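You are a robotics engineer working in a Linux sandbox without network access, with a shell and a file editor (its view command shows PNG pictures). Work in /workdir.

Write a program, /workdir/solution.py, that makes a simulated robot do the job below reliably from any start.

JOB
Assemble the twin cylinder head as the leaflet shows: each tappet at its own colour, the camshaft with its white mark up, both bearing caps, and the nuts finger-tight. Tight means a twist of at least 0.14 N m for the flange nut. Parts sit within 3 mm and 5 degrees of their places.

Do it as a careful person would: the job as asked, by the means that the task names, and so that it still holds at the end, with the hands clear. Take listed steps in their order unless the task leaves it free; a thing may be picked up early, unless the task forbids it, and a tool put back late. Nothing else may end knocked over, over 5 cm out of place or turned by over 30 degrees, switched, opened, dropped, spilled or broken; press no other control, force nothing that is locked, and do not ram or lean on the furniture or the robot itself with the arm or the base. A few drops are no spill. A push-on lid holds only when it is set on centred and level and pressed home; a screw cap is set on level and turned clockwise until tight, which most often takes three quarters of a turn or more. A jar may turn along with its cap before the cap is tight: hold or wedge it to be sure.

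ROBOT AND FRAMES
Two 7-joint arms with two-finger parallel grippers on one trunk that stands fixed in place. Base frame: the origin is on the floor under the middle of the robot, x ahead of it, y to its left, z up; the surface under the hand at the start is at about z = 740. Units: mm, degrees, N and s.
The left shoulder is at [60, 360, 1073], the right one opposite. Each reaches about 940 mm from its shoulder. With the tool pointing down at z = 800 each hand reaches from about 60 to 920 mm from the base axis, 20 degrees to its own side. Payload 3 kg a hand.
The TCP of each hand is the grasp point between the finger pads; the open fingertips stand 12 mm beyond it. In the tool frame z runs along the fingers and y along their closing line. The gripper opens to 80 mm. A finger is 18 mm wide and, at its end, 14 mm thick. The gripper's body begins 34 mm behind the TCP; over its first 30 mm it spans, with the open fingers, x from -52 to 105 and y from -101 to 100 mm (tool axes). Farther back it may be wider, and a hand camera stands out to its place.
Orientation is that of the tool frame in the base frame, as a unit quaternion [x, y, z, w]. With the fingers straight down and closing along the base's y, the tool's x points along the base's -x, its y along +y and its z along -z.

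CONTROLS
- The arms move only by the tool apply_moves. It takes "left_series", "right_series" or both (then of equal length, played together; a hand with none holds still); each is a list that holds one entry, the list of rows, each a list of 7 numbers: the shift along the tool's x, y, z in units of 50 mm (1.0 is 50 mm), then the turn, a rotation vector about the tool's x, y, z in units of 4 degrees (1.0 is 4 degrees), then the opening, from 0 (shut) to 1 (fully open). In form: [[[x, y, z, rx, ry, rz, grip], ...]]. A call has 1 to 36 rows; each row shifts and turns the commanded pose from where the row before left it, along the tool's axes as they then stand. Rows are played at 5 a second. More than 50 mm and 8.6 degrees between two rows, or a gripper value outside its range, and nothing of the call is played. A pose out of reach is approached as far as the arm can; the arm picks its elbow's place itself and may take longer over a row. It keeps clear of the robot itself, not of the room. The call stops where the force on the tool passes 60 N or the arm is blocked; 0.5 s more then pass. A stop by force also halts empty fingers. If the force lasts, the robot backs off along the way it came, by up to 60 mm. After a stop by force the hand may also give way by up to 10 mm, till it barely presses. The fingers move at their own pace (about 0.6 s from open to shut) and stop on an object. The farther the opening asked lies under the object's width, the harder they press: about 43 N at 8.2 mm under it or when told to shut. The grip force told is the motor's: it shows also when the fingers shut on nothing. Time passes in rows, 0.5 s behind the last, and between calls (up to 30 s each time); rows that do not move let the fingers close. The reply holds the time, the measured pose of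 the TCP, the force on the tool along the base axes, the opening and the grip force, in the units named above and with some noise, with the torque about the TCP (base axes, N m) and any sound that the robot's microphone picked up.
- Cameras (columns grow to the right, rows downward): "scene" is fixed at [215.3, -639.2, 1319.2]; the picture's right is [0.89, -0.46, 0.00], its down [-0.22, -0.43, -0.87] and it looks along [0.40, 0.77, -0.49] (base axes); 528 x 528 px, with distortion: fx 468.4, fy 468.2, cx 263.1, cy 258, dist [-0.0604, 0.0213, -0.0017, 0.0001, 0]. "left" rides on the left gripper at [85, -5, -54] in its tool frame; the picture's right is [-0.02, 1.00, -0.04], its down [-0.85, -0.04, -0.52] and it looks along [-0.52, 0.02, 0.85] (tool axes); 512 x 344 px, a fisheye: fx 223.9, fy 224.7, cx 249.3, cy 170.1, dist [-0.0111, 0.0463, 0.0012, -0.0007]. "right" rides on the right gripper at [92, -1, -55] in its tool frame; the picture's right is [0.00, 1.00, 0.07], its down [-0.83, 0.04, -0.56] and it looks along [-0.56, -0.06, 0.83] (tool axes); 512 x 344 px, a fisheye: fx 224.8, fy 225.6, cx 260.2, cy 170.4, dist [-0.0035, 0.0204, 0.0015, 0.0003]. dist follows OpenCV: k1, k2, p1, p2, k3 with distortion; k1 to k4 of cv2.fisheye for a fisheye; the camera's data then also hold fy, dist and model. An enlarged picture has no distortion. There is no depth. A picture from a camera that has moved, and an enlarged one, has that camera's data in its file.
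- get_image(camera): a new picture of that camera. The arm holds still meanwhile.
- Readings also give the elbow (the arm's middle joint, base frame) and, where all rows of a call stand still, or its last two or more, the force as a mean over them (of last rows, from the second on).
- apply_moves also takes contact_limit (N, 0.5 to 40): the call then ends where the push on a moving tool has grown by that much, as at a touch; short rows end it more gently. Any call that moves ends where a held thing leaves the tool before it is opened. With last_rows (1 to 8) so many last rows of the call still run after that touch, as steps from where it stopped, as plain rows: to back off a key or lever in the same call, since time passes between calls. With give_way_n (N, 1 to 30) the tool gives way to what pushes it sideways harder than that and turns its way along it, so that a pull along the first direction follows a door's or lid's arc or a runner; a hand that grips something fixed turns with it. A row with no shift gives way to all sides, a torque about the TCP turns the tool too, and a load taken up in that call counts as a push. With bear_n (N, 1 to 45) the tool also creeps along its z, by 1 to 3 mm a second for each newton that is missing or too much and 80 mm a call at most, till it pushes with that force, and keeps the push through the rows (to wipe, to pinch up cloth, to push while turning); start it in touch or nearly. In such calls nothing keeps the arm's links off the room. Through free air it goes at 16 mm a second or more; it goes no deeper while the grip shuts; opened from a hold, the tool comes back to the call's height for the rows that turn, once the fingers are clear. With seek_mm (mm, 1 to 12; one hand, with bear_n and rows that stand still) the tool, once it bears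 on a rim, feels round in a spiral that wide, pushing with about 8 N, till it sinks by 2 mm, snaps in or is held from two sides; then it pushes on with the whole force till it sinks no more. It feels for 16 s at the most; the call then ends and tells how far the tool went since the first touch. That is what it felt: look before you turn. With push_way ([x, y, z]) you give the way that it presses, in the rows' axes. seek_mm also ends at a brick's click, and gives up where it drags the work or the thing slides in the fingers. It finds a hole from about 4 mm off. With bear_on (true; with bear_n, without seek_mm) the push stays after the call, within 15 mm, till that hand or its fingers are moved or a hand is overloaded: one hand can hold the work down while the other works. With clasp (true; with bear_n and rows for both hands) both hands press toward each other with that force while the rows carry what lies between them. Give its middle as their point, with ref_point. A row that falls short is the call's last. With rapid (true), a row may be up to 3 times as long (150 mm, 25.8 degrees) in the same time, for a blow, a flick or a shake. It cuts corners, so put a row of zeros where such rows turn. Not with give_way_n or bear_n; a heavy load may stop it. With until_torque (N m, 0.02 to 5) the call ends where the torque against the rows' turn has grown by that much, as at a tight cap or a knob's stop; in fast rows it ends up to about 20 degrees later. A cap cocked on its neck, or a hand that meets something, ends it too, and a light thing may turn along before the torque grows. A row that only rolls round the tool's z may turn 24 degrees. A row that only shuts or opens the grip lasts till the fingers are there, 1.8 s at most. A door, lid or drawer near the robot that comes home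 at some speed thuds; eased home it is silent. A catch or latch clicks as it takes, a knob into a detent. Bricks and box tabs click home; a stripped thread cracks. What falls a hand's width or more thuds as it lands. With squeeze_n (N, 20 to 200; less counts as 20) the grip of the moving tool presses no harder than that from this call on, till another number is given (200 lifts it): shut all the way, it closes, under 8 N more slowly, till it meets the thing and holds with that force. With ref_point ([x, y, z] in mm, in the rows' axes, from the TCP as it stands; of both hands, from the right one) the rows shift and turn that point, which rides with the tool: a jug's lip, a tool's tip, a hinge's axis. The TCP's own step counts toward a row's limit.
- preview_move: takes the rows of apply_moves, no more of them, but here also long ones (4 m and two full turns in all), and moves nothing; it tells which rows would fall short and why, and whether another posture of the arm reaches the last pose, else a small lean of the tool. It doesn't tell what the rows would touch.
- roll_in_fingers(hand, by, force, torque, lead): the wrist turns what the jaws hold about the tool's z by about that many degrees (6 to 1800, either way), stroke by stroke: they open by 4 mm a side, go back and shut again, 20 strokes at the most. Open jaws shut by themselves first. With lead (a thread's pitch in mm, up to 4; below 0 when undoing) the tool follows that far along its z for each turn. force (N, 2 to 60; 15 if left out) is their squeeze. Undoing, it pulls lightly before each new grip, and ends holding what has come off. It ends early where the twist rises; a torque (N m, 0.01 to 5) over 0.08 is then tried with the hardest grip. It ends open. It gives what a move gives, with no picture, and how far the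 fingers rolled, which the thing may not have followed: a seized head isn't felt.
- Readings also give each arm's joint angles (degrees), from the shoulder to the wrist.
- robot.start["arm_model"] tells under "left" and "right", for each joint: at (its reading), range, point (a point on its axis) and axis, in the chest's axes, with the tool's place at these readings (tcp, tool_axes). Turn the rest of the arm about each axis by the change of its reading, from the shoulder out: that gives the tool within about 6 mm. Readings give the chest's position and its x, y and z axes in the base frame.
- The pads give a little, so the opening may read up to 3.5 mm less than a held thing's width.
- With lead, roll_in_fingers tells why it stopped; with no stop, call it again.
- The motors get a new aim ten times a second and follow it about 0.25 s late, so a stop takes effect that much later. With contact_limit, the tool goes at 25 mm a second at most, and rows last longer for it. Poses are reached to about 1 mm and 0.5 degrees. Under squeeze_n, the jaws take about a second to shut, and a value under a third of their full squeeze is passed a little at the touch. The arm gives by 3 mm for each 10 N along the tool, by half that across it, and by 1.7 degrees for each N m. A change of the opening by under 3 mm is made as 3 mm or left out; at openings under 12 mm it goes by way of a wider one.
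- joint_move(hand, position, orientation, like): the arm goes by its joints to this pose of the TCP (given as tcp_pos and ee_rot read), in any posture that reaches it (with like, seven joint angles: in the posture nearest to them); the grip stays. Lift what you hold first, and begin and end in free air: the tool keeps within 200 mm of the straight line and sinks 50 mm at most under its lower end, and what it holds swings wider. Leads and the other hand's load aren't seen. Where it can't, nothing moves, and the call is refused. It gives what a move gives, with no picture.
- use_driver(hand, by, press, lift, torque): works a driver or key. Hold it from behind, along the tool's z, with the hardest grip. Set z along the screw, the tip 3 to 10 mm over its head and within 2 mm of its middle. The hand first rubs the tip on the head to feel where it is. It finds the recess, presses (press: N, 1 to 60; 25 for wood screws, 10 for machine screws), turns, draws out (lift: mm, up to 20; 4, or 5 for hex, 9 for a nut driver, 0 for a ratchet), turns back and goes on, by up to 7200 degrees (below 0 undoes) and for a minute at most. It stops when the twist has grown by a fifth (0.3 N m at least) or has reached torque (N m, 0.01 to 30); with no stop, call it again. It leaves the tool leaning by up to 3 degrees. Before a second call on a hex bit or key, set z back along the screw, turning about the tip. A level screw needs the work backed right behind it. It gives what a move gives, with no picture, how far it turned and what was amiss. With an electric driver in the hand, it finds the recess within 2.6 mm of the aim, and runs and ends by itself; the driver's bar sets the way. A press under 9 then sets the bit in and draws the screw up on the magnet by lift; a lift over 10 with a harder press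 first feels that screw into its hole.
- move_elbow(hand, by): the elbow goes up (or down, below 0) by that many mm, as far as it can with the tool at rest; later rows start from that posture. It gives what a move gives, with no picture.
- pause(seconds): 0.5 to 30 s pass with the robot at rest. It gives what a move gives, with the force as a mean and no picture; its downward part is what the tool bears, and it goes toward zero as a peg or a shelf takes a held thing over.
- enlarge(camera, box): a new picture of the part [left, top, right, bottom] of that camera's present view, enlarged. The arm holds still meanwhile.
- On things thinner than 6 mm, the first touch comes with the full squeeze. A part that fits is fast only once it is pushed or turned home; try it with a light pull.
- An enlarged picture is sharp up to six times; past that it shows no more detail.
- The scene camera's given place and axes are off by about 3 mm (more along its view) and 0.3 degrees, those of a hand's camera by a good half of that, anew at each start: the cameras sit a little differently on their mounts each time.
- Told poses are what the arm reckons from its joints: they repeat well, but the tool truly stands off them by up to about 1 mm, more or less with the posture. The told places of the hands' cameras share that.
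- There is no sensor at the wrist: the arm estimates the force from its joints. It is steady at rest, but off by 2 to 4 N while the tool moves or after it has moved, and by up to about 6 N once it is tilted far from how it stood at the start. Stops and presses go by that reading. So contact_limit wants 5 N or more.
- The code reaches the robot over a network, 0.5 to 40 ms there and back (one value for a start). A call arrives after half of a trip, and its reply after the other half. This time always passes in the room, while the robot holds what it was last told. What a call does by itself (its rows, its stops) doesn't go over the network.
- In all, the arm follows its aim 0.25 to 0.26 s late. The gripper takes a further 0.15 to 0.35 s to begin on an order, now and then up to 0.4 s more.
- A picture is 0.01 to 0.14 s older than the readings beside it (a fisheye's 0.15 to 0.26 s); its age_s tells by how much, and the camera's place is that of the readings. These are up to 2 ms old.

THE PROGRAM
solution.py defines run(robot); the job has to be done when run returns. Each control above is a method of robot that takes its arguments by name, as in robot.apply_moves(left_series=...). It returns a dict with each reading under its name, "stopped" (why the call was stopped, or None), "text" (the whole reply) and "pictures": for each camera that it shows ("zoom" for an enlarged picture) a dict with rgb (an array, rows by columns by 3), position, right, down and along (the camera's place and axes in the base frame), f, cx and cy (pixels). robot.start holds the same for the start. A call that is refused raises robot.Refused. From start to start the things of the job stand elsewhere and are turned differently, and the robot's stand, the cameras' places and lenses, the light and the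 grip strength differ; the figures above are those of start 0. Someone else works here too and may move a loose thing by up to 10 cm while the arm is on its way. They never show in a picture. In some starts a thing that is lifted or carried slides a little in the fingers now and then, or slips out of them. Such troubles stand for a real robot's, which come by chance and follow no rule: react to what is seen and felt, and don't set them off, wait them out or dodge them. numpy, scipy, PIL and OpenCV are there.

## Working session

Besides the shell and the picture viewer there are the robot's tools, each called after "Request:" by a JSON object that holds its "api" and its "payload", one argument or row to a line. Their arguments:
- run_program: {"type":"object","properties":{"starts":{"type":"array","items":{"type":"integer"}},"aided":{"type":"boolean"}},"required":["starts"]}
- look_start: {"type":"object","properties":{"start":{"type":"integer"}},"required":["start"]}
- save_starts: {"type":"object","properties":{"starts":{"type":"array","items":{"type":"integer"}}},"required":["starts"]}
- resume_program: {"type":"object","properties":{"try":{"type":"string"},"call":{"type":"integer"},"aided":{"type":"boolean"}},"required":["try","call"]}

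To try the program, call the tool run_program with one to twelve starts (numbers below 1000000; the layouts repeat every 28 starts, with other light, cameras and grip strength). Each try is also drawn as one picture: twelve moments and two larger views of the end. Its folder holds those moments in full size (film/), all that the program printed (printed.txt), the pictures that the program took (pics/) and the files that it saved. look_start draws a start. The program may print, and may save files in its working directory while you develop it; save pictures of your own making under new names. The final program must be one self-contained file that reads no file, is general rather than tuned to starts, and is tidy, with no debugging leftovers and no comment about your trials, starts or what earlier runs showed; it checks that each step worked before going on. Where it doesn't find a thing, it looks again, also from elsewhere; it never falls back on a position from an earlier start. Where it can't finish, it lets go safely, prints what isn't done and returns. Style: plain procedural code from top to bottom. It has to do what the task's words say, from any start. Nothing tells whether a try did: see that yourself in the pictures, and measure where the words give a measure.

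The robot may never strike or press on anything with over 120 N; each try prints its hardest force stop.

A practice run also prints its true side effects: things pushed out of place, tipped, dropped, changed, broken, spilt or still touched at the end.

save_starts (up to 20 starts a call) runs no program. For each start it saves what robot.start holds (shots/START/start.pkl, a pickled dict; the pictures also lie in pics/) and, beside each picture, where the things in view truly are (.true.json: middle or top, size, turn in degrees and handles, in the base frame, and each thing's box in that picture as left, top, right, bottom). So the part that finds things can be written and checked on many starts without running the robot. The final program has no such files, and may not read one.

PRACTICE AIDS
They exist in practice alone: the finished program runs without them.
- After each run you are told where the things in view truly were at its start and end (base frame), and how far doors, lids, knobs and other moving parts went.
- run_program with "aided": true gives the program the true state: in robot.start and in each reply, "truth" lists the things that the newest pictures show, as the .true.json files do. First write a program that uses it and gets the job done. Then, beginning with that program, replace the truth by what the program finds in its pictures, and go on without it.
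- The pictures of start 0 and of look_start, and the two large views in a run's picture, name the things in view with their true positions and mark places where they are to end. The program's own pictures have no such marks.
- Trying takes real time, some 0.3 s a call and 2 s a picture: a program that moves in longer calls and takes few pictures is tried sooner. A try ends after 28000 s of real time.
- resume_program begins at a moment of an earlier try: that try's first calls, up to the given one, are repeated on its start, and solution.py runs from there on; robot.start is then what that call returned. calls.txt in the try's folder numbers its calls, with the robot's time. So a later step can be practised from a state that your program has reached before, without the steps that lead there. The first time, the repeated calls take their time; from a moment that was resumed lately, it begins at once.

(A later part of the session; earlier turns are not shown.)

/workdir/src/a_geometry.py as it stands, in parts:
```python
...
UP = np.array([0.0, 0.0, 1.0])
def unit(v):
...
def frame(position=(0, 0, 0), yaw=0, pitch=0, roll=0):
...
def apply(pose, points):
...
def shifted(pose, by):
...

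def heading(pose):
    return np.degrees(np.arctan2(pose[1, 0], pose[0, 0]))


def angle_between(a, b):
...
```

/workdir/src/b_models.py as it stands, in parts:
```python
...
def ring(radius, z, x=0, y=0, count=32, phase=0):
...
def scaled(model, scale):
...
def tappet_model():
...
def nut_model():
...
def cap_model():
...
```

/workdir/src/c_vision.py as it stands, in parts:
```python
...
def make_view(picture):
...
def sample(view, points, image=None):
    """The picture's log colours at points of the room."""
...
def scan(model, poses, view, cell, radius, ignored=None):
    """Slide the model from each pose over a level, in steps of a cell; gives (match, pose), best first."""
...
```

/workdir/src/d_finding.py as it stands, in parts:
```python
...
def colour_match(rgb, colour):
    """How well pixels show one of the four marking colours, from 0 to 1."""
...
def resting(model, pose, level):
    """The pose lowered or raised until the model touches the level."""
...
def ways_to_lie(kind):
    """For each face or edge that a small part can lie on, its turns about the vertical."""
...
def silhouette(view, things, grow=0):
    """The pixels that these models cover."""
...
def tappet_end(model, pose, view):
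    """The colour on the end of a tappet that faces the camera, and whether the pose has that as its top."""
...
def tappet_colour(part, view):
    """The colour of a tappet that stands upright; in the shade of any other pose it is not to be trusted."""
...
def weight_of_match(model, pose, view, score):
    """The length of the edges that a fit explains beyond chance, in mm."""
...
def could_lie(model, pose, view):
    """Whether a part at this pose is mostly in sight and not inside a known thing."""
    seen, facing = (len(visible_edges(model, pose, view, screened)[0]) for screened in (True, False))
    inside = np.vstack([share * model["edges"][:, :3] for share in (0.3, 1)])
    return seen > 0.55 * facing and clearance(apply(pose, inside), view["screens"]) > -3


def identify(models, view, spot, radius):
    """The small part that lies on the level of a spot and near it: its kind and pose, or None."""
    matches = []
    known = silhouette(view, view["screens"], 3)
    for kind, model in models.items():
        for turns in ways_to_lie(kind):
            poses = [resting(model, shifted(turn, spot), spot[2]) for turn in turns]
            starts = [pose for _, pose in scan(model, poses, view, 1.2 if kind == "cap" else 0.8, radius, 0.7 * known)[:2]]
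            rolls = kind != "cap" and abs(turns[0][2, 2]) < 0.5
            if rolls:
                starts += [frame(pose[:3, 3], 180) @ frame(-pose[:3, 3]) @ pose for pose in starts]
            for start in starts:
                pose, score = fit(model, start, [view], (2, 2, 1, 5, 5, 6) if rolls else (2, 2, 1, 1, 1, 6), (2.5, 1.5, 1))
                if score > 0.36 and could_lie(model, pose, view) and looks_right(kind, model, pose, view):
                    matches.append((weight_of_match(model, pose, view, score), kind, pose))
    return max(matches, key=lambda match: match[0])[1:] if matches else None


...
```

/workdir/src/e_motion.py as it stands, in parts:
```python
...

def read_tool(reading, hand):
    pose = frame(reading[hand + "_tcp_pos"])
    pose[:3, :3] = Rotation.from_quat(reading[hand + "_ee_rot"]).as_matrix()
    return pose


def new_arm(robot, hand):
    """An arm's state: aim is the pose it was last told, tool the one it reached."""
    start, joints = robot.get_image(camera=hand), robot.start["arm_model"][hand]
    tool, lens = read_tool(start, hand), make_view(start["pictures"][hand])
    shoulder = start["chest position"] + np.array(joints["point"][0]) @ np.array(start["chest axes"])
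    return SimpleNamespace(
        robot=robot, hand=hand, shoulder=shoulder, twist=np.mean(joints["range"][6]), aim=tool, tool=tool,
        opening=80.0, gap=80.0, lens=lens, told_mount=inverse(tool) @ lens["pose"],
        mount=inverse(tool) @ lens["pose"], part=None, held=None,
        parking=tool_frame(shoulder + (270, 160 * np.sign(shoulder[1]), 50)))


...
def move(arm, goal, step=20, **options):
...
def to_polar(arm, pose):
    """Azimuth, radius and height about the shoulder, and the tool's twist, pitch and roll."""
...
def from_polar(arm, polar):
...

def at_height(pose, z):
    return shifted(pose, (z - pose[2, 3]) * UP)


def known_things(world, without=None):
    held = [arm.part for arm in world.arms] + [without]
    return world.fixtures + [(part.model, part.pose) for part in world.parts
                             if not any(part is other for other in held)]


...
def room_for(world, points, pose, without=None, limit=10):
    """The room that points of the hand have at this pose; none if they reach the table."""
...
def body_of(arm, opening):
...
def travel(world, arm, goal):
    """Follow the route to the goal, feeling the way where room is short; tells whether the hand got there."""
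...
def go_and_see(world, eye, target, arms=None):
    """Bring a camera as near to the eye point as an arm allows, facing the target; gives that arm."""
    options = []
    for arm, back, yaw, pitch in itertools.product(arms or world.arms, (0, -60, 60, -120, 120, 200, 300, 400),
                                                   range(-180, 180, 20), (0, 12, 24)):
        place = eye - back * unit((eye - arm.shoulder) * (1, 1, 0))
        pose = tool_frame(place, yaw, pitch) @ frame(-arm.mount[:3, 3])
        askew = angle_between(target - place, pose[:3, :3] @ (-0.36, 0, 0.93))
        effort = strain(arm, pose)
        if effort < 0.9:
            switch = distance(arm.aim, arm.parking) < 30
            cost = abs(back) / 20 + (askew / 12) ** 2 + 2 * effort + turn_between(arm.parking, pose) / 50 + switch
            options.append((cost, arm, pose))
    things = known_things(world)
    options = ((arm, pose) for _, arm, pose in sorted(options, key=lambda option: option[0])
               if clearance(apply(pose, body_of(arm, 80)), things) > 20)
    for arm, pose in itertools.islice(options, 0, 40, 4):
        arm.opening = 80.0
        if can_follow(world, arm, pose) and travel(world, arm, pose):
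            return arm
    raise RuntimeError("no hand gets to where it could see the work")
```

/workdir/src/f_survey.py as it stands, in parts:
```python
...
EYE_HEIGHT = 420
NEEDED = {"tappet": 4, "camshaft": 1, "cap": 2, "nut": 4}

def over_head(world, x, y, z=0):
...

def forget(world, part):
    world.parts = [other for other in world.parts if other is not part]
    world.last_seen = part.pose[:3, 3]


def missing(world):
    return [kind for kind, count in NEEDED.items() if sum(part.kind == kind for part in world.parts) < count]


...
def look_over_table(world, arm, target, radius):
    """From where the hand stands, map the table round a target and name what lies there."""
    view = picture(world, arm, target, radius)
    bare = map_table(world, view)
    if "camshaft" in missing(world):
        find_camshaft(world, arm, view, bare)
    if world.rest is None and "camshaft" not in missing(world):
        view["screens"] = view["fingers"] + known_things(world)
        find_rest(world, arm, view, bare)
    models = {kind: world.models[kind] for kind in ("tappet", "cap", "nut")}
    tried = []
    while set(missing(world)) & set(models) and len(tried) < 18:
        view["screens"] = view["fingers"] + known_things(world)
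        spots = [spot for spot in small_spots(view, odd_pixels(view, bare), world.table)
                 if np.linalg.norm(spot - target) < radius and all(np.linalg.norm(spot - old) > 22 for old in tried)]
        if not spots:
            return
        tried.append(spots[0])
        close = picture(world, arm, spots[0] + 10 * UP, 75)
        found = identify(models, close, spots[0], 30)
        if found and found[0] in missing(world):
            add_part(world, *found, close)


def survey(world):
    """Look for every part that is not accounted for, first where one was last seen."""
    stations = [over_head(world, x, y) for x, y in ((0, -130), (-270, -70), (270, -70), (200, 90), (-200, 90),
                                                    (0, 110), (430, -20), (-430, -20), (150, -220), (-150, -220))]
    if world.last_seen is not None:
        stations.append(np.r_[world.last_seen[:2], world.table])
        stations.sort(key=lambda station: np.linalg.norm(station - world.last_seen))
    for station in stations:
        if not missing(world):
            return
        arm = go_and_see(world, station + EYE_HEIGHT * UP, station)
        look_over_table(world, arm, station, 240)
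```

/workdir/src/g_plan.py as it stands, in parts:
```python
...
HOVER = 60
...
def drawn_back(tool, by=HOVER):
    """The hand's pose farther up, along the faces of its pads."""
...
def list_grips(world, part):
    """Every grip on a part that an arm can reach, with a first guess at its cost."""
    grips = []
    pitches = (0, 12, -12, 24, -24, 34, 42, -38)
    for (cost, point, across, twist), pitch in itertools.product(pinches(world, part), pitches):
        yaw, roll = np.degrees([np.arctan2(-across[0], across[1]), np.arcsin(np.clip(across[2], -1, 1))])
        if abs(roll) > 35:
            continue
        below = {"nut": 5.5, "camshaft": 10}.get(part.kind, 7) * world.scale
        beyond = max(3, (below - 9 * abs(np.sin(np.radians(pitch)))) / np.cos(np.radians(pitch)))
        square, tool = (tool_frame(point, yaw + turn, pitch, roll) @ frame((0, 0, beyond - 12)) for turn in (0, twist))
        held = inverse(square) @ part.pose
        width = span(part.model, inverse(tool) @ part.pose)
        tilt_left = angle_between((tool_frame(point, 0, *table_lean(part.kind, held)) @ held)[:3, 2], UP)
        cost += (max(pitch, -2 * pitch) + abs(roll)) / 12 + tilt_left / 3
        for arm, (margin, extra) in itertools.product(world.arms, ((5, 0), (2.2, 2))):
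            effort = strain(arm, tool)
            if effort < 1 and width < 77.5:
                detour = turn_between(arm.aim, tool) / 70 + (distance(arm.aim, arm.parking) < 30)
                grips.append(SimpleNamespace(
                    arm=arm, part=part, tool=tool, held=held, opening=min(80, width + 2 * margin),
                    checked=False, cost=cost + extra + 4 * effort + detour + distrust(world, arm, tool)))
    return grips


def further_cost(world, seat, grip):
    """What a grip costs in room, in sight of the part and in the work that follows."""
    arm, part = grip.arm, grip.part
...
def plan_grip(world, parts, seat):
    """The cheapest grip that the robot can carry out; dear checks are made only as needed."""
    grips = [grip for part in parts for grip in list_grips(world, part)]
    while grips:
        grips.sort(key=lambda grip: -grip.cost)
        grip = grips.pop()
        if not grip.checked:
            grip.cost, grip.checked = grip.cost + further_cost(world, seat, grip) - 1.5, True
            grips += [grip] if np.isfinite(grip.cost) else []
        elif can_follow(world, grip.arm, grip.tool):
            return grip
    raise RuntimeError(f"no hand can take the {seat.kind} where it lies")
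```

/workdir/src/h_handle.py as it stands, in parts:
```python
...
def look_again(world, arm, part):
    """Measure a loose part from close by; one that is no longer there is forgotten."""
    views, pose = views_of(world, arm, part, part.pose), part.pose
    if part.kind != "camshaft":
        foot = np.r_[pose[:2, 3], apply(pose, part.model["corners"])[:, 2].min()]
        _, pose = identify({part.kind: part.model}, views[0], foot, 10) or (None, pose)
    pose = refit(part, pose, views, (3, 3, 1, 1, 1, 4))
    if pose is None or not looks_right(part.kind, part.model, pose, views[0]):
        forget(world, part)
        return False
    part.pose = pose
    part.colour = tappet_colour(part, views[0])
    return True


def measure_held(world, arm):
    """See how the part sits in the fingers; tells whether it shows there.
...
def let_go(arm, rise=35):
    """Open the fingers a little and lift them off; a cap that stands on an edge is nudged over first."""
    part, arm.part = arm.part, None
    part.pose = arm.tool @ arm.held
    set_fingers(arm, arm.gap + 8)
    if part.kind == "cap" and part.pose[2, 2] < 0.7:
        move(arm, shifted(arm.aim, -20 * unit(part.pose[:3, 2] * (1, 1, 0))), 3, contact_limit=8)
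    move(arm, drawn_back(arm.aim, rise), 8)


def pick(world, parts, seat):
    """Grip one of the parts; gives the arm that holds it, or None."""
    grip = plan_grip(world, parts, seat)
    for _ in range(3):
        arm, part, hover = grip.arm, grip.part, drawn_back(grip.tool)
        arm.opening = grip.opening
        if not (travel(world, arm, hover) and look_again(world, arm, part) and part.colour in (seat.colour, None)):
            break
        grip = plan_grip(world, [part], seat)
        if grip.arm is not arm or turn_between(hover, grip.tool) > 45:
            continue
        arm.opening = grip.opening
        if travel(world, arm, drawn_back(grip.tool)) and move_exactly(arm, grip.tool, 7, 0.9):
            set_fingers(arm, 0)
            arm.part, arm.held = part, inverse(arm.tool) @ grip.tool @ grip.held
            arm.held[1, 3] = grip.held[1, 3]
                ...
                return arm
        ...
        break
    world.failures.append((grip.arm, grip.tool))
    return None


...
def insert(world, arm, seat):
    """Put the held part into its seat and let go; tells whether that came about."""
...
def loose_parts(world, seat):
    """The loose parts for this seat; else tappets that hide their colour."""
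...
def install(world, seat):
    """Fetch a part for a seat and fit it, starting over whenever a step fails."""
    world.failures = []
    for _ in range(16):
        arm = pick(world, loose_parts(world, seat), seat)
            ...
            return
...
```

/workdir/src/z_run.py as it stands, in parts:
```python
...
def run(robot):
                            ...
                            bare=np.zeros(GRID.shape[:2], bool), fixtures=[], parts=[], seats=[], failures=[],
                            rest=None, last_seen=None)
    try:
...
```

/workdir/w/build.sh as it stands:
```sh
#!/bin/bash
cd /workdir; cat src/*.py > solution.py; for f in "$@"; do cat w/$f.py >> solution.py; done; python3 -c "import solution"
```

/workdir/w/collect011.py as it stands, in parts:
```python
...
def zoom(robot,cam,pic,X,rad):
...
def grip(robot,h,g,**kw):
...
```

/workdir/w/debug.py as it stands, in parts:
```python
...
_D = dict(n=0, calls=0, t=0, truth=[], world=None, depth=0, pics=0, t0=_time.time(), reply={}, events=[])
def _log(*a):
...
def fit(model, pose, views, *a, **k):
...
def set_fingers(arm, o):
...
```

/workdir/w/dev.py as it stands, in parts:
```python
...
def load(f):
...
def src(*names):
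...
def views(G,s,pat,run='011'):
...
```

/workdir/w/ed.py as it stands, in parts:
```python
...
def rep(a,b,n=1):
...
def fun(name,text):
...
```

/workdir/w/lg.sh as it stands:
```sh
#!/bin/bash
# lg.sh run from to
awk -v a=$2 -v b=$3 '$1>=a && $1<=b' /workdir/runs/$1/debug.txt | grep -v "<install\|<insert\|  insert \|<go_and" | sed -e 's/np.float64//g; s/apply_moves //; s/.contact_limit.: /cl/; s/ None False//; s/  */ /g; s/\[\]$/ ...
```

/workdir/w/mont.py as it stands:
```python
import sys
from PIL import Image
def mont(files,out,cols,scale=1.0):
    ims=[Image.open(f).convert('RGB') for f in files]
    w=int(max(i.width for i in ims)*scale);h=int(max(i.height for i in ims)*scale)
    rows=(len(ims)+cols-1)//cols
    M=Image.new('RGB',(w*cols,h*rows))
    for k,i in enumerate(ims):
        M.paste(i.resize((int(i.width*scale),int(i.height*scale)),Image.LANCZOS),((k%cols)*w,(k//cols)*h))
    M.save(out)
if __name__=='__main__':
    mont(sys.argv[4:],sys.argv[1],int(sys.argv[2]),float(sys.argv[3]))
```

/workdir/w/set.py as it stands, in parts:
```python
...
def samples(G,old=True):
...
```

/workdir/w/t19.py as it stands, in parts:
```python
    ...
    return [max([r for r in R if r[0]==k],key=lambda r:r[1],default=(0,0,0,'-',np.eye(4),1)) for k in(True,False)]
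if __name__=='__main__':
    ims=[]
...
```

Request:
{"api": "resume_program", "payload": {
  "try": "021_start29",
  "call": 187,
  "aided": true
}}

```text
start 29: the program ran to its end; ended at 304 s after 1 calls; force stops 0; side effects: ch nut1 was dropped, not set down; picture: runs/023_start29/film.png
truly, at the start (base frame, mm): red tappet middle [436.0, 366.0, 745.0], turned 84.0 degrees; yellow tappet middle [673.0, 397.0, 745.0], turned -89.0 degrees; green tappet middle [400.0, 323.0, 745.0], turned -118.0 degrees; blue tappet middle [545.0, 350.0, 745.0], turned 39.0 degrees; camshaft middle [512.0, 112.0, 765.0], turned -79.0 degrees; bearing cap middle [792.0, -85.0, 741.0], turned 174.0 degrees; bearing cap middle [783.0, -209.0, 741.0], turned 175.0 degrees; flange nut middle [612.0, -113.0, 739.0], turned 25.0 degrees; flange nut middle [640.0, -161.0, 739.0], turned -3.0 degrees; flange nut middle [625.0, -81.0, 739.0], turned 162.0 degrees; flange nut middle [687.0, -242.0, 739.0], turned -168.0 degrees
truly, at the end (base frame, mm): red tappet middle [416.0, 287.0, 745.0], turned 93.0 degrees; yellow tappet middle [580.0, 359.0, 745.0], turned -67.0 degrees; green tappet middle [528.0, 243.0, 745.0], turned -130.0 degrees; blue tappet middle [507.0, 268.0, 747.0], turned -26.0 degrees; camshaft middle [512.0, 112.0, 765.0], turned -79.0 degrees; bearing cap middle [767.0, -136.0, 741.0], turned 139.0 degrees; bearing cap middle [741.0, -339.0, 742.0], turned -68.0 degrees; flange nut middle [605.0, -95.0, 739.0], turned 24.0 degrees; flange nut middle [620.0, -163.0, 739.0], turned -7.0 degrees; flange nut middle [673.0, -174.0, 739.0], turned -137.0 degrees; flange nut middle [678.0, -300.0, 740.0], turned 167.0 degrees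; leaflet middle [973.0, 193.0, 871.0], turned -83.0 degrees
  File "solution.py", line 755, in read_tool
    pose = frame(reading[hand + "_tcp_pos"])
                 ~~~~~~~^^^^^^^^^^^^^^^^^^^
KeyError: 'left_tcp_pos'

real 161 cpu 0
```

```bash
cd /workdir && python3 - <<'E'
import sys; sys.path.insert(0,'w')
from ed import *
rep('robot.get_image(camera=hand), robot.start["arm_model"][hand]','robot.start, robot.start["arm_model"][hand]')
rep('make_view(start["pictures"][hand])','make_view(robot.get_image(camera=hand)["pictures"][hand])')
E
cat > w/ev.sh <<'E'
#!/bin/bash
# ev.sh run from to : story line only
/workdir/w/lg.sh $1 ${2:-0} ${3:-9999} 400 | grep -v "refit\|identify.*None\|pick (\|go_and_see\|travel.*True\|<pick -> [lr]\|line_up [lr]\|<set_down\|survey\|head off\|measure_held.*True\|<line_up -> P\|lower_in [lr]\|<lower_in -> True\|sits_well [lr]\|<sits_well -> True\|tighten [lr]\|<tighten -> True\|look_again.*True\|find_\|fit_cam\|measure_head" | sed -e 's/\([0-9]\)\.[0-9]*\([] ]\)/\1\2/g; s/stopped in row/row/; s/; the commanded pose is now the measured one//; s/plan_grip (.*) seat ->/plan/; s/identify \[[^]]*\]/id/; s/seat_error [a-z]* {\([a-z]*\).*} seat/err \1/; s/the force on the tool changed by as much as was asked/touch/' | cut -c1-${4:-150}
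E
chmod +x w/ev.sh; w/build.sh quick debug
```

```text
(no output)
```

Request:
{"api": "resume_program", "payload": {
  "try": "021_start36",
  "call": 176,
  "aided": true
}}

```text
start 36: the program ran to its end; ended at 508 s after 160 calls; force stops 0; side effects: ch cap0 was dropped, not set down; ch red was dropped, not set down; ch blue was dropped, not set down; ch cap1 was dropped, not set down; picture: runs/024_start36/film.png
truly, at the start (base frame, mm): red tappet middle [474.0, 258.0, 754.0], turned 104.0 degrees; yellow tappet middle [588.0, 324.0, 754.0], turned -106.0 degrees; green tappet middle [499.0, 339.0, 754.0], turned 94.0 degrees; blue tappet middle [344.0, 280.0, 754.0], turned 0.0 degrees; camshaft middle [406.0, 125.0, 773.0], turned -87.0 degrees; bearing cap middle [587.0, -67.0, 750.0], turned -21.0 degrees; bearing cap middle [588.0, -208.0, 750.0], turned -109.0 degrees; flange nut middle [364.0, -3.0, 748.0], turned 176.0 degrees; flange nut middle [566.0, -317.0, 748.0], turned 138.0 degrees; flange nut middle [466.0, -26.0, 748.0], turned -102.0 degrees; flange nut middle [420.0, -94.0, 748.0], turned -108.0 degrees; leaflet middle [833.0, 115.0, 874.0], turned -100.0 degrees
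truly, at the end (base frame, mm): red tappet middle [812.0, 555.0, 756.0], turned 51.0 degrees; yellow tappet middle [640.0, 518.0, 754.0], turned -136.0 degrees; green tappet middle [475.0, 294.0, 754.0], turned 95.0 degrees; blue tappet middle [490.0, 435.0, 754.0], turned -64.0 degrees; camshaft middle [406.0, 125.0, 773.0], turned -87.0 degrees; bearing cap middle [592.0, -76.0, 750.0], turned 175.0 degrees; bearing cap middle [567.0, -213.0, 751.0], turned -139.0 degrees; flange nut middle [364.0, 40.0, 749.0], turned 1.0 degrees; flange nut middle [518.0, -379.0, 749.0], turned 159.0 degrees; flange nut middle [380.0, -42.0, 748.0], turned -108.0 degrees; flange nut middle [367.0, -75.0, 749.0], turned -108.0 degrees
Stopped: no hand can take the tappet where it lies
Not fitted: red tappet, yellow tappet, green tappet, blue tappet, camshaft, cap, cap, nut, nut, nut, nut
TRUE tap4 445.8/90 cam1 200.2/0 cap2 267.5/90 nut4 428.8/99
real 195 cpu 46 pick@85 pick@95 line_up@103 line_up@120 pick@139 line_up@147
```

```bash
cd /workdir && w/ev.sh 024_start36 | head -120
```

```text
 27 292 id 30 -> (tappet,P([357 307 755] y-0 t179.9)) 
 28 292 id 30 -> (tappet,P([476 292 755] y-0 t0.1)) 
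 30 292 id 30 -> (cap,P([593 -75 751] y174 t0.2)) 
 31 292 id 30 -> (nut,P([366 40 750] y93 t97.8)) 
 32 292 id 30 -> (nut,P([382 -41 749] y42 t0.1)) 
 38 304 id 30 -> (tappet,P([632 405 757] y57 t89.4)) 
 46 316 id 30 -> (cap,P([ 567 -212 752] y43 t89.9)) 
 48 316 id 30 -> (nut,P([367 -74 750] y-23 t97.3)) 
 51 316 id 30 -> (nut,P([ 517 -377 750] y-120 t97.3)) 
 75 345 id 30 -> (tappet,P([655 222 757] y2 t95.4)) 
 75 345 install seat[585 178 831]
 76 345 plan left P([635 410 764] y57 t138.0) w39 c21 
 78 353 id 10 -> (tappet,P([632 405 757] y148 t90.7)) 
 79 353 plan left P([628 408 764] y-31 t156.0) w39 c24 
 81 360 id 10 -> (tappet,P([630 405 756] y57 t89.9)) 
 82 360 plan left P([634 410 762] y57 t138.0) w39 c22 
 84 367 id 10 -> (tappet,P([631 406 755] y148 t90.5)) 
 85 367 plan left P([628 407 763] y-32 t156.0) w39 c24 
 85 367 <pick -> None [1.6s]
 86 367 plan left P([628 407 763] y-32 t156.0) w39 c27 
 88 374 id 10 -> (tappet,P([631 405 756] y57 t89.5)) 
 89 374 plan left P([634 411 763 ] y57 t138.0) w39 c22 
 91 381 id 10 -> (tappet,P([631 405 756] y147 t92.2)) 
 92 381 plan left P([628 407 763] y-31 t156.0) w39 c27 
 94 388 id 10 -> (tappet,P([631 405 756 ] y57 t89.6)) 
 95 388 plan left P([634 411 762] y57 t138.0) w39 c22 
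 95 388 <pick -> None [1.8s]
 96 388 plan left P([632 408 763] y-122 t156.0) w39 c23 
 98 394 id 10 -> (tappet,P([632 405 755] y57 t90.0)) 
 99 394 plan left P([633 408 763] y-122 t156.0) w39 c22 
 102 401 shut 28.1
 103 401 <line_up -> None 
 103 401 set_down left seat
 106 409 * {cl8} [639.6, 520.0, 766] F [-1.4, -1.7, -1] gap 28 
 108 414 forget {tappet P([642 525 759] y60 t21.6) False None} -> None 
 112 418 id 30 -> (tappet,P([640 518 755] y-0 t0.1)) 
 113 418 plan left P([362 310 770 ] y29 t138.0) w39 c52 [1.4s]
 115 426 id 10 -> (tappet,P([355 309 756 ] y-0 t179.5)) 
 116 426 plan left P([360 312 770] y30 t138.0) w39 c51 
 119 434 shut 28.1
 120 434 <line_up -> None 
 120 434 set_down left seat
 123 443 * {cl8} [490.4, 399.6, 772] F [-0.5, -1.0, -0] gap 28 
 125 448 forget {tappet P([495 408 761 ] y48 t111.2) False None} -> None 
 129 453 id 30 -> (tappet,P([493 410 757] y149 t89.6)) 
 130 453 plan left P([490 412 765 ] y-30 t156.0) w39 c23 
 132 459 id 10 -> (tappet,P([491 413 756] y60 t89.9)) 
 133 459 plan left P([494 418 763] y60 t138.0) w39 c22 
 135 466 id 10 -> (tappet,P([493 412 756] y150 t90.5)) 
 136 466 plan left P([489 415 763] y-30 t156.0) w39 c24 
 138 473 id 10 -> (tappet,P([491 412 756] y60 t90.1)) 
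 139 473 plan left P([494 418 763] y60 t138.0) w39 c22 
 139 473 <pick -> None [1.6s]
 140 473 plan left P([493 415 764] y-120 t156.0) w39 c23 
 142 478 id 10 -> (tappet,P([492 413 755] y60 t90.0)) 
 143 478 plan left P([494 416 763] y-119 t156.0) w39 c22 
 146 485 shut 28.1
 147 485 <line_up -> None 
 147 485 set_down left seat
 150 494 * {cl8} [490.5, 430.0, 768] F [-1.3, -1.2, -1] gap 28 
 152 498 forget {tappet P([490 436 760] y90 t24.6) False None} -> None 
 156 504 id 30 -> (tappet,P([491 435 755] y0 t0.0)) 
 157 508 head P([588 119 742] y-87 t0.0) 0 ['P([740 132 745] y-100 t0.3)', 'P([408 110 742] y92 t0.0)']
 157 508 {camshaft P([408 110 773 ] y-87 t0.5) False None} [ 0 -184 31 ]
 157 508 {tappet P([476 292 755] y-0 t0.1) False green} [-182 -105 13]
 157 508 {cap P([593 -75 751] y174 t0.2) False None} [200 -4 8]
 157 508 {nut P([366 40 750] y93 t97.8) False None} [ 70 -231 8]
 157 508 {nut P([382 -41 749] y42 t0.1) False None} [ 154 -219 7 ]
 157 508 {cap P([ 567 -212 752] y43 t89.9) False None} [339 -38 9]
 157 508 {nut P([367 -74 750] y-23 t97.3) False None} [ 187 -235 7]
 157 508 {nut P([ 517 -377 750] y-120 t97.3) False None} [505 -97 7]
 157 508 {tappet P([655 222 757] y2 t95.4) False None} [-101 74 14]
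 157 508 {tappet P([640 518 755] y-0 t0.1) False yellow} [-405 73 13]
 157 508 {tappet P([491 435 755] y0 t0.0) False blue} [-327 -83 13]
```

```bash
cd /workdir && rm -f w/m.png; R=runs/024_start36; python3 w/mont.py w/m.png 3 0.7 $R/o0075.jpg $R/o0078.jpg $R/o0081.jpg $R/o0129.jpg $R/o0135.jpg $R/bare.png
```

```text
(no output)
```

View /workdir/w/m.png

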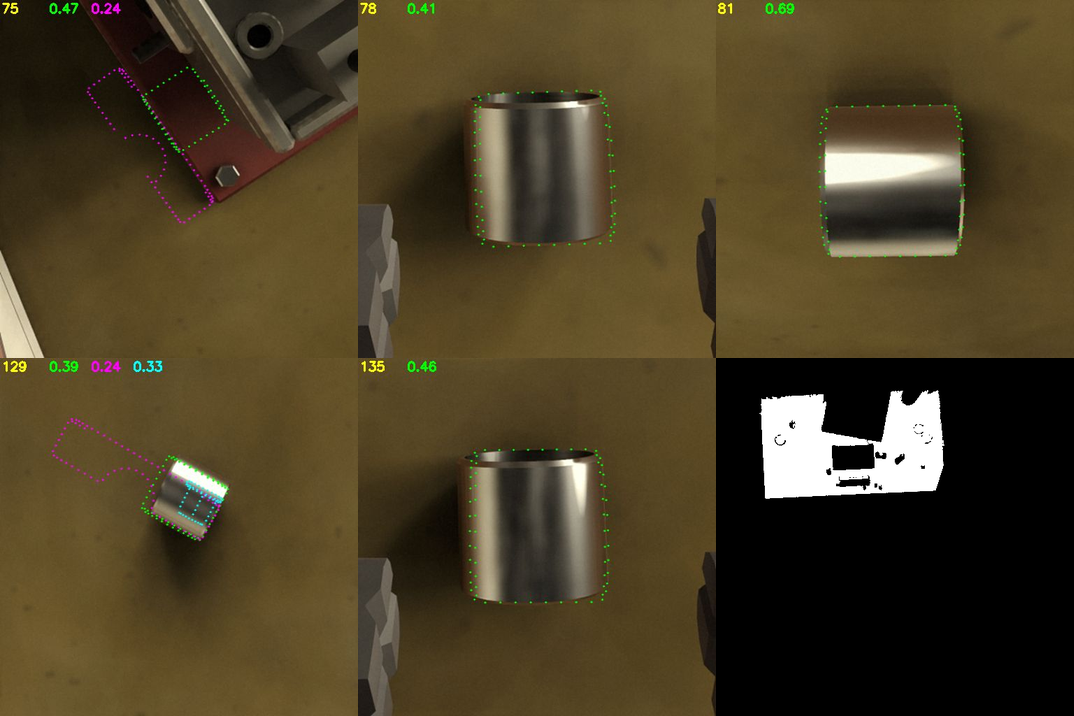

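```bash
cd /workdir && python3 - <<'E'
import sys; sys.path.insert(0,'w')
from ed import *
fun('looks_right','''
def shines_lengthwise(model, pose, view):
    """Whether the side of a lying tappet shows the stripes of light that run along a polished cylinder."""
    radius, _, top = model["corners"].max(0)
    side = apply(pose, [ring(radius, z) for z in top * np.linspace(-0.6, 0.6, 5)])
    facing = unit(side[2] - pose[:3, 3]) @ unit(view["pose"][:3, 3] - pose[:3, 3]) > 0.45
    light = sample(view, side[:, facing])[..., 2]
    return light.mean(0).std() > max(0.15, 2 * light.mean(1).std())


def looks_right(kind, model, pose, view):
    """Whether the colours agree: a brass nut, a grey cap, a bright tappet coloured on its top alone."""
    if kind == "tappet":
        colour, top = tappet_end(model, pose, view)
        return top in (None, colour is not None) and (abs(pose[2, 2]) > 0.5 or shines_lengthwise(model, pose, view))
    rgb = view["rgb"][silhouette(view, [(model, pose)])]
    if len(rgb) < 20:
        return False
    brass = np.mean(colour_match(rgb, "yellow") * (rgb.min(1) < 0.55 * rgb.max(1)))
    return brass > 0.25 if kind == "nut" else brass < 0.6
''')
rep('view["screens"]) > -3','view["screens"]) > -2')
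fun('identify','''
def identify(models, view, spot, radius):
    """The small part that lies on the level of a spot and near it: its kind and pose, or None."""
    matches = []
    known = 0.7 * silhouette(view, view["screens"], 3)
    for kind, model in models.items():
        for turns in ways_to_lie(kind):
            poses = [resting(model, shifted(turn, spot), spot[2]) for turn in turns]
            starts = [pose for _, pose in scan(model, poses, view, 1.2 if kind == "cap" else 0.8, radius, known)]
            rolls = kind != "cap" and abs(turns[0][2, 2]) < 0.5
            tilt = 5 if rolls else 1
            for start in starts[:6] + [end_for_end(pose) for pose in starts[:6]] if rolls else starts[:3]:
                pose, score = fit(model, start, [view], (2, 2, 1, tilt, tilt, 6), (2.5, 1.5, 1))
                if score > 0.36 and could_lie(model, pose, view) and looks_right(kind, model, pose, view):
                    matches.append((weight_of_match(model, pose, view, score), kind, pose))
    return max(matches, key=lambda match: match[0])[1:] if matches else None
''')
rep('''def heading(''','''def at_height(pose, z):
    return shifted(pose, (z - pose[2, 3]) * UP)


def end_for_end(pose):
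    return frame(pose[:3, 3], 180) @ frame(-pose[:3, 3]) @ pose


def heading(''')
s=open('src/e_motion.py').read().replace('''def at_height(pose, z):
    return shifted(pose, (z - pose[2, 3]) * UP)


''','');open('src/e_motion.py','w').write(s)
rep('''    part.pose = pose
    part.colour = tappet_colour(part, views[0])
''','''    either_way = part.kind == "tappet" and tappet_end(part.model, pose, views[0])[1] is None
    part.pose = end_for_end(pose) if either_way and pose[:3, 2] @ part.pose[:3, 2] < 0 else pose
    part.colour = tappet_colour(part, views[0])
''')
fun('forget','''
def forget(world, part):
    world.parts = [other for other in world.parts if other is not part]
    world.lost_at.append(part.pose[:3, 3])
''')
rep('''        if found and found[0] in missing(world):
''','''        if found and found[0] in missing(world) and not is_mirage(world, found[1]):
''')
rep('''def missing(''','''def is_mirage(world, pose):
    """Whether a part seen at this very place has come to nothing time and again."""
    return sum(np.linalg.norm(place - pose[:3, 3]) < 4 for place in world.lost_at) >= 4


def missing(''')
fun('survey','''
def survey(world):
    """Look for every part that is not accounted for, first where one was last seen."""
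    stations = [over_head(world, x, y) for x, y in STATIONS]
    if world.lost_at:
        last = np.r_[world.lost_at[-1][:2], world.table]
        stations = [last] + sorted(stations, key=lambda station: np.linalg.norm(station - last))
    for station in stations:
        if not missing(world):
            return
        with contextlib.suppress(OutOfReach):
            look_over_table(world, go_and_see(world, station + EYE_HEIGHT * UP, station), station, 240)
''')
rep('''NEEDED =''','''STATIONS = ((0, -130), (-270, -70), (270, -70), (200, 90), (-200, 90), (0, 110), (430, -20), (-430, -20),
            (150, -220), (-150, -220), (400, 220), (-400, 220), (620, 60), (-620, 60))
NEEDED =''')
rep('raise RuntimeError("no hand gets','raise OutOfReach("no hand gets')
rep('''def read_tool(''','''class OutOfReach(RuntimeError):
    pass


def read_tool(''')
rep('''            return grip
    raise RuntimeError(f"no hand can take the {seat.kind} where it lies")
''','''            return grip
    for part in parts:
        forget(world, part)
    return None
''')
rep('''"""The cheapest grip that the robot can carry out; dear checks are made only as needed."""''','''"""The cheapest grip that the robot can carry out; parts that allow none have to be found anew."""''')
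rep('''    grip = plan_grip(world, parts, seat)
    for _ in range(3):
        arm, part, hover''','''    grip = plan_grip(world, parts, seat)
    for _ in range(3):
        if grip is None:
            return None
        arm, part, hover''')
rep('''        if grip.arm is not arm or turn_between''','''        if grip is None or grip.arm is not arm or turn_between''')
rep('''    world.failures.append((grip.arm, grip.tool))
    return None''','''    world.failures.append((arm, drawn_back(hover, -HOVER)))
    return None''')
rep('''    part = arm.part
    body = body_of(arm, arm.gap + 8)
    others''','''    part = arm.part
    part.pose = arm.tool @ arm.held
    body = body_of(arm, arm.gap + 8)
    others''')
rep('rest=None, last_seen=None','lost_at=[], rest=None')
E
sed -i 's/class OutOfReach(RuntimeError):/XXX/' src/e_motion.py; python3 - <<'E'
import sys; sys.path.insert(0,'/workdir/w')
from ed import *
rep('XXX\n    pass\n\n\n','')
rep('raise OutOfReach(','raise RuntimeError(')
rep('''        with contextlib.suppress(OutOfReach):
            look_over_table(world, go_and_see(world, station + EYE_HEIGHT * UP, station), station, 240)
''','''        try:
            arm = go_and_see(world, station + EYE_HEIGHT * UP, station)
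        except RuntimeError:
            continue
        look_over_table(world, arm, station, 240)
''')
E
cat > w/t22.py <<'E'
from set import *
from multiprocessing import Pool
G=src();globals().update(G);cv2.setNumThreads(1)
M0=dict(tappet=tappet_model(),cap=cap_model(),nut=nut_model())
S=[x for x in samples(G,'old' in sys.argv) if sys.argv[1] in x[3]['name'] or sys.argv[1]=='all']
def one(i):
    s,tag,v,t,sc,tab=S[i];models={k:scaled(m,sc) for k,m in M0.items()}
    return identify(models,v,np.r_[np.array(t['centre'][:2])+(5,-4),tab],30 if tag=='far' else 10)
if __name__=='__main__':
    for (s,tag,v,t,sc,tab),r in zip(S,Pool(2).map(one,range(len(S)))):
        if not(r and r[0] in t['name'] and np.linalg.norm(r[1][:3,3]-t['centre'])<4.5 and abs(angle_between(r[1][:3,2],UP)-t['tilt'])<20): print(s,tag,t['name'],t['tilt'],r and (r[0],r[1][:3,3]-t['centre'],r[1][2,2]))
    print(len(S))
    import os
    w=pickle.load(open('runs/024_start36/world.pkl','rb'))
    ids=sorted(int(os.path.basename(f)[1:5]) for f in glob.glob('runs/024_start36/o0*.jpg'));P=sorted(glob.glob('runs/024_start36/pics/*zoom.png'))[-len(ids):]
    for n,c in((75,(655,222)),(78,(631,405)),(84,(631,405)),(129,(491,412)),(135,(491,412))):
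        v=make_view(load(P[ids.index(n)]));v['screens']=w.fixtures;r=identify({'tappet':w.models['tappet']},v,np.r_[c,w.table],10);print(n,r and r[1][:3,2:].T.ravel())
E
export OMP_NUM_THREADS=1 OPENBLAS_NUM_THREADS=1; time python3 w/t22.py all
```

```text
29 far blue tappet 90 ('tappet', array([ 20.  , -24.57,  -0.55]), np.float64(-0.9999628163734277))
29 far blue tappet 90 ('tappet', array([ 19.82, -24.11,  -1.04]), np.float64(-0.9999757095369644))
84
75 None
78 [  0.54   0.84   0.01 633.67 405.06 757.31]
84 [  0.54   0.84   0.01 633.57 404.89 757.  ]
129 [  0.49   0.87  -0.02 494.16 410.58 757.43]
135 [  0.5    0.87   0.01 494.29 412.64 757.41]
real	0m44.787s
user	1m23.614s
sys	0m0.236s
```

```bash
cd /workdir && python3 - <<'E'
import sys; sys.path.insert(0,'w')
from ed import *
rep('    world.failures = []\n','    world.failures, world.lost_at = [], []\n')
E
cat > w/x3.py <<'E'


_install = install
def install(world, seat):
    rng = _D.setdefault('rng', np.random.default_rng(int(world.head[0, 3] * 100)))
    if rng.random() < dict(tappet=.25, camshaft=.7, cap=1, nut=.6)[seat.kind]:
        arm = pick(world, loose_parts(world, seat), seat)
        if arm:
            part = arm.part; cam = part.kind == 'camshaft'
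            p = to_polar(arm, arm.aim); p[2] += rng.uniform(50, 90); move(arm, at_height(arm.aim, p[2]))
            p[4] = rng.uniform(10, 42); p[5] = rng.uniform(-25, 25) * (not cam)
            if room_for(world, body_of(arm, 80), from_polar(arm, p)) > 9: move(arm, from_polar(arm, p))
            arm.part = None; set_fingers(arm, arm.gap + 4); set_fingers(arm, 80); arm.robot.pause(seconds=3); forget(world, part)
            _log('FORCED DROP', part.kind)
    _install(world, seat)
E
w/build.sh quick debug x3
```

```text
(no output)
```

Request:
{"api": "run_program", "payload": {
  "starts": [31,33,38,40],
  "aided": true
}}

```text
start 31: the program ran to its end; ended at 1281 s after 755 calls; force stops 0; side effects: none; picture: runs/025_start31/film.png
truly, at the start (base frame, mm): red tappet middle [533.0, 418.0, 759.0], turned 35.0 degrees; yellow tappet middle [618.0, 475.0, 759.0], turned 137.0 degrees; green tappet middle [633.0, 417.0, 759.0], turned 78.0 degrees; blue tappet middle [593.0, 548.0, 759.0], turned 109.0 degrees; camshaft middle [550.0, 167.0, 777.0], turned -89.0 degrees; bearing cap middle [697.0, -41.0, 755.0], turned -74.0 degrees; bearing cap middle [571.0, -39.0, 755.0], turned -158.0 degrees; flange nut middle [705.0, -123.0, 753.0], turned -14.0 degrees; flange nut middle [622.0, -178.0, 753.0], turned 26.0 degrees; flange nut middle [619.0, -48.0, 753.0], turned 49.0 degrees; flange nut middle [745.0, -159.0, 753.0], turned 112.0 degrees; leaflet middle [970.0, -18.0, 870.0], turned -96.0 degrees
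truly, at the end (base frame, mm): red tappet middle [730.0, 211.0, 831.0], turned -55.0 degrees; yellow tappet middle [730.0, 174.0, 831.0], turned -126.0 degrees; green tappet middle [730.0, 137.0, 831.0], turned 78.0 degrees; blue tappet middle [730.0, 100.0, 831.0], turned 58.0 degrees; camshaft middle [730.0, 168.0, 856.0], turned -89.0 degrees; bearing cap middle [729.0, 244.0, 865.0], turned -90.0 degrees; bearing cap middle [731.0, 68.0, 865.0], turned -90.0 degrees; flange nut middle [703.0, 243.0, 886.0], turned -14.0 degrees; flange nut middle [755.0, 244.0, 886.0], turned 30.0 degrees; flange nut middle [705.0, 67.0, 886.0], turned 1.0 degrees; flange nut middle [757.0, 67.0, 886.0], turned 105.0 degrees
The cylinder head is assembled.
TRUE tap4 1.0/0 cam1 1.4/2 cap2 1.6/0 nut4 7.3/0
real 1077 cpu 206 line_up@162 line_up@263 travel@265 line_up@279 line_up@301 line_up@324 pick@345 pick@355 pick@442 pick@454 pick@463 pick@476 line_up@485 line_up@503 look_again@606 pick@606 pick@643 line_up@661 pick@679 line_up@698

start 33: the program ran to its end; ended at 640 s after 415 calls; force stops 0; side effects: none; picture: runs/025_start33/film.png
truly, at the start (base frame, mm): red tappet middle [500.0, 197.0, 745.0], turned -166.0 degrees; yellow tappet middle [624.0, 120.0, 745.0], turned -79.0 degrees; green tappet middle [570.0, 198.0, 745.0], turned 159.0 degrees; blue tappet middle [379.0, 214.0, 745.0], turned 101.0 degrees; camshaft middle [399.0, -58.0, 767.0], turned -97.0 degrees; bearing cap middle [574.0, -330.0, 741.0], turned 150.0 degrees; bearing cap middle [495.0, -452.0, 741.0], turned -35.0 degrees; flange nut middle [433.0, -193.0, 739.0], turned 155.0 degrees; flange nut middle [309.0, -325.0, 739.0], turned 114.0 degrees; flange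 nut middle [330.0, -246.0, 739.0], turned -23.0 degrees; flange nut middle [379.0, -264.0, 739.0], turned 177.0 degrees; leaflet middle [848.0, -157.0, 874.0], turned -83.0 degrees
truly, at the end (base frame, mm): red tappet middle [584.0, -31.0, 828.0], turned 93.0 degrees; yellow tappet middle [579.0, -74.0, 828.0], turned -101.0 degrees; green tappet middle [574.0, -116.0, 828.0], turned 98.0 degrees; blue tappet middle [568.0, -158.0, 828.0], turned -177.0 degrees; camshaft middle [578.0, -80.0, 857.0], turned -97.0 degrees; bearing cap middle [448.0, -229.0, 747.0], turned 173.0 degrees; bearing cap middle [589.0, 5.0, 867.0], turned -97.0 degrees; flange nut middle [433.0, -193.0, 739.0], turned 155.0 degrees; flange nut middle [309.0, -325.0, 739.0], turned 114.0 degrees; flange nut middle [330.0, -246.0, 739.0], turned -23.0 degrees; flange nut middle [379.0, -264.0, 739.0], turned 177.0 degrees
Stopped: a cap is nowhere to be seen
Not fitted: cap, nut, nut, nut, nut
TRUE tap4 2.2/0 cam1 1.0/0 cap2 169.9/85 nut4 299.1/0
real 617 cpu 165 pick@72 look_again@75 pick@75 travel@108 line_up@108 look_again@308 pick@308

start 38: the program ran to its end; ended at 1340 s after 788 calls; force stops 0; side effects: none; picture: runs/025_start38/film.png
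truly, at the start (base frame, mm): red tappet middle [554.0, 349.0, 744.0], turned 35.0 degrees; yellow tappet middle [449.0, 336.0, 744.0], turned 22.0 degrees; green tappet middle [649.0, 387.0, 744.0], turned -120.0 degrees; blue tappet middle [485.0, 431.0, 744.0], turned -36.0 degrees; camshaft middle [550.0, 158.0, 764.0], turned -76.0 degrees; bearing cap middle [668.0, -9.0, 741.0], turned -172.0 degrees; bearing cap middle [815.0, -201.0, 741.0], turned 5.0 degrees; flange nut middle [721.0, -155.0, 739.0], turned -148.0 degrees; flange nut middle [547.0, -78.0, 739.0], turned 61.0 degrees; flange nut middle [522.0, 13.0, 739.0], turned -77.0 degrees; flange nut middle [677.0, -116.0, 739.0], turned -107.0 degrees
truly, at the end (base frame, mm): red tappet middle [714.0, 244.0, 820.0], turned -89.0 degrees; yellow tappet middle [723.0, 207.0, 820.0], turned -5.0 degrees; green tappet middle [732.0, 170.0, 820.0], turned -122.0 degrees; blue tappet middle [742.0, 132.0, 820.0], turned -84.0 degrees; camshaft middle [725.0, 201.0, 846.0], turned -76.0 degrees; bearing cap middle [706.0, 278.0, 855.0], turned 103.0 degrees; bearing cap middle [750.0, 99.0, 855.0], turned 104.0 degrees; flange nut middle [776.0, 105.0, 878.0], turned -137.0 degrees; flange nut middle [732.0, 284.0, 878.0], turned 59.0 degrees; flange nut middle [723.0, 92.0, 878.0], turned 179.0 degrees; flange nut middle [679.0, 271.0, 878.0], turned -106.0 degrees
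The cylinder head is assembled.
TRUE tap4 1.6/0 cam1 1.7/1 cap2 2.0/0 nut4 8.2/0
real 1109 cpu 224 travel@105 line_up@105 line_up@117 line_up@208 line_up@228 line_up@247 line_up@266 travel@268 sits_well@295 line_up@346 line_up@363 line_up@380 line_up@397 pick@458 pick@468 pick@477 pick@487 pick@496 pick@505 line_up@513 travel@533 measure_held@534 measure_held@537 line_up@537 pick@563 line_up@667 pick@697

start 40: the program ran to its end; ended at 256 s after 174 calls; force stops 0; side effects: ch red was dropped, not set down; picture: runs/025_start40/film.png
truly, at the start (base frame, mm): red tappet middle [474.0, 358.0, 759.0], turned 154.0 degrees; yellow tappet middle [400.0, 287.0, 759.0], turned 122.0 degrees; green tappet middle [443.0, 271.0, 759.0], turned -99.0 degrees; blue tappet middle [614.0, 357.0, 759.0], turned 177.0 degrees; camshaft middle [440.0, 58.0, 779.0], turned -90.0 degrees; bearing cap middle [693.0, -176.0, 755.0], turned -121.0 degrees; bearing cap middle [696.0, -244.0, 755.0], turned 70.0 degrees; flange nut middle [422.0, -154.0, 753.0], turned -61.0 degrees; flange nut middle [499.0, -136.0, 753.0], turned 98.0 degrees; flange nut middle [588.0, -245.0, 753.0], turned -53.0 degrees; flange nut middle [460.0, -213.0, 753.0], turned -67.0 degrees
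truly, at the end (base frame, mm): red tappet middle [405.0, 313.0, 759.0], turned 97.0 degrees; yellow tappet middle [396.0, 282.0, 759.0], turned 123.0 degrees; green tappet middle [443.0, 271.0, 759.0], turned -99.0 degrees; blue tappet middle [614.0, 357.0, 759.0], turned 177.0 degrees; camshaft middle [440.0, 58.0, 779.0], turned -90.0 degrees; bearing cap middle [693.0, -176.0, 755.0], turned -121.0 degrees; bearing cap middle [696.0, -244.0, 755.0], turned 70.0 degrees; flange nut middle [422.0, -154.0, 753.0], turned -61.0 degrees; flange nut middle [499.0, -136.0, 753.0], turned 98.0 degrees; flange nut middle [588.0, -245.0, 753.0], turned -53.0 degrees; flange nut middle [460.0, -213.0, 753.0], turned -67.0 degrees
Stopped: a tappet is nowhere to be seen
Not fitted: red tappet, yellow tappet, green tappet, blue tappet, camshaft, cap, cap, nut, nut, nut, nut
TRUE tap4 381.7/180 cam1 197.1/0 cap2 238.1/0 nut4 247.6/0
real 260 cpu 86
```

```bash
cd /workdir && w/ev.sh 025_start31 250 525 125 | grep -v "set_down\|line_up -> None\|cl8\|id 10"
```

```text
 253 397 plan right P([550 152 777] y90 t173.7) w29 c26 [1.9s]
 258 407 plan right P([549 152 778] y90 t173.7) w29 c23 [1.4s]
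 261 416 shut 19.0
 265 419 * {} [549.6, 152.7, 813] F [0.5, 2.1, -0] gap 0 ['row 10 (right hand): the held thing left the tool']
 265 419 travel right P([549 152 813 ] y90 t159.2) -> False 
 265 419 forget {camshaft P([549 152 776] y-89 t66.7) False None} -> None 
 270 427 plan right P([550 153 779] y-89 t167.8) w29 c33 [1.5s]
 274 436 plan right P([550 153 780] y-89 t167.6) w29 c32 [1.4s]
 277 445 shut 19.0
 284 456 forget {camshaft P([550 153 776] y-89 t70.2) False None} -> None 
 292 463 plan right P([550 153 778] y-89 t174.6) w29 c34 [1.4s]
 296 473 plan right P([550 153 779] y-89 t174.8) w29 c33 [1.3s]
 299 481 shut 19.0
 306 492 forget {camshaft P([549 154 777] y-89 t70.0) False None} -> None 
 315 503 plan right P([550 153 779] y-89 t168.0) w29 c17 [1.4s]
 319 511 plan right P([550 153 781] y-89 t167.9) w29 c17 [1.5s]
 322 519 shut 19.0
 329 531 forget {camshaft P([550 152 777 ] y-89 t20.2) False None} -> None 
 335 545 plan left P([550 150 781 ] y-89 t155.0) w35 c6 
 339 552 plan left P([550 151 782] y-89 t155.3) w35 c3 
 343 560 shut 19.0
 345 564 <pick -> None [1.4s]
 346 564 plan left P([550 151 782] y-89 t155.3) w35 c6 
 350 565 plan left P([550 151 782] y-89 t155.3) w35 c6 
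 353 573 shut 19.0
 355 577 <pick -> None [1.4s]
 356 577 plan left P([550 191 781] y-89 t166.7) w29 c6 
 360 580 plan left P([550 191 781] y-89 t166.7) w29 c6 
 363 588 shut 19.0
 378 607 err camshaft -> (0.13,1.10) [1.9s]
 379 607 plan left P([571 -39 763] y-68 t179.6) w28 c-0 
 382 613 plan left P([571 -38 764] y-68 t179.9) w28 c-1 
 385 620 shut 18.1
 391 631 * pause {'seconds': 3} [329.5, -519.5, 1121] F [-0.4, 0.2, -1] gap 79 
 391 631 forget {cap P([571 -38 754] y21 t0.1) False None} -> None 
 391 631 FORCED DROP cap
 391 631 install seat[729 244 863]
 395 637 id 30 -> (cap,P([595 -4 755] y53 t90.1)) [1.1s]
 396 637 plan left P([697 -41 763] y36 t179.6) w35 c4 
 399 643 plan left P([697 -39 763] y36 t179.9) w35 c4 
 403 651 shut 18.1
 416 668 err cap -> (-0.27,2.24) 
 417 668 plan left P([598 -0 763] y53 t146.0) w80 c32 [1.5s]
 420 674 plan left P([597 -0 762] y54 t146.0) w80 c31 [1.2s]
 423 682 shut 69.4
 429 692 * pause {'seconds': 3} [329.5, -519.5, 1121] F [-0.6, 0.8, -1] gap 79 
 429 692 forget {cap P([594 -4 755] y54 t90.1) False None} -> None 
 429 692 FORCED DROP cap
 429 692 install seat[731 67 863]
 433 696 id 30 -> (cap,P([614 116 755] y62 t89.6)) [1.0s]
 434 696 plan left P([613 116 762] y-7 t168.0) w34 c37 [1.7s]
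 437 703 plan left P([612 117 762] y-7 t168.0) w34 c36 [1.6s]
 440 712 shut 9.4
 442 716 <pick -> None [4.0s]
 444 724 plan right P([612 117 762] y-7 t168.0) w34 c38 [1.8s]
 448 734 plan right P([611 121 762] y-8 t168.0) w26 c34 [1.3s]
 452 743 shut 9.4
 454 747 <pick -> None [3.6s]
 455 747 plan right P([611 121 762] y-8 t168.0) w26 c37 [1.6s]
 458 750 plan right P([612 131 762] y-7 t168.0) w26 c37 [1.7s]
 461 759 shut 9.4
 463 763 <pick -> None [3.8s]
 466 774 plan left P([612 131 762] y-7 t168.0) w26 c38 [1.8s]
 469 780 plan left P([612 138 762] y-6 t168.0) w26 c37 [1.6s]
 474 790 shut 9.4
 476 794 <pick -> None [3.8s]
 477 794 plan left P([610 138 763] y174 t156.0) w26 c38 [1.8s]
 481 806 plan left P([611 147 763] y177 t156.0) w26 c35 [1.3s]
 484 814 shut 15.8
 491 829 forget {cap P([584 368 768] y120 t62.8) False None} -> None 
 495 838 id 30 -> (cap,P([591 360 755] y116 t90.9)) 
 496 838 plan left P([593 355 763] y-63 t146.0) w80 c28 
 499 842 plan left P([593 356 763] y-63 t146.0) w80 c27 
 502 850 shut 69.4
 508 863 forget {cap P([582 366 758] y120 t29.6) False None} -> None 
 512 867 id 30 -> (cap,P([580 367 755 ] y117 t0.1)) [1.0s]
 513 867 plan left P([580 367 764] y27 t179.9) w28 c0 
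 516 873 plan left P([580 367 764] y27 t180.0) w28 c-0 
 519 880 shut 18.1
```

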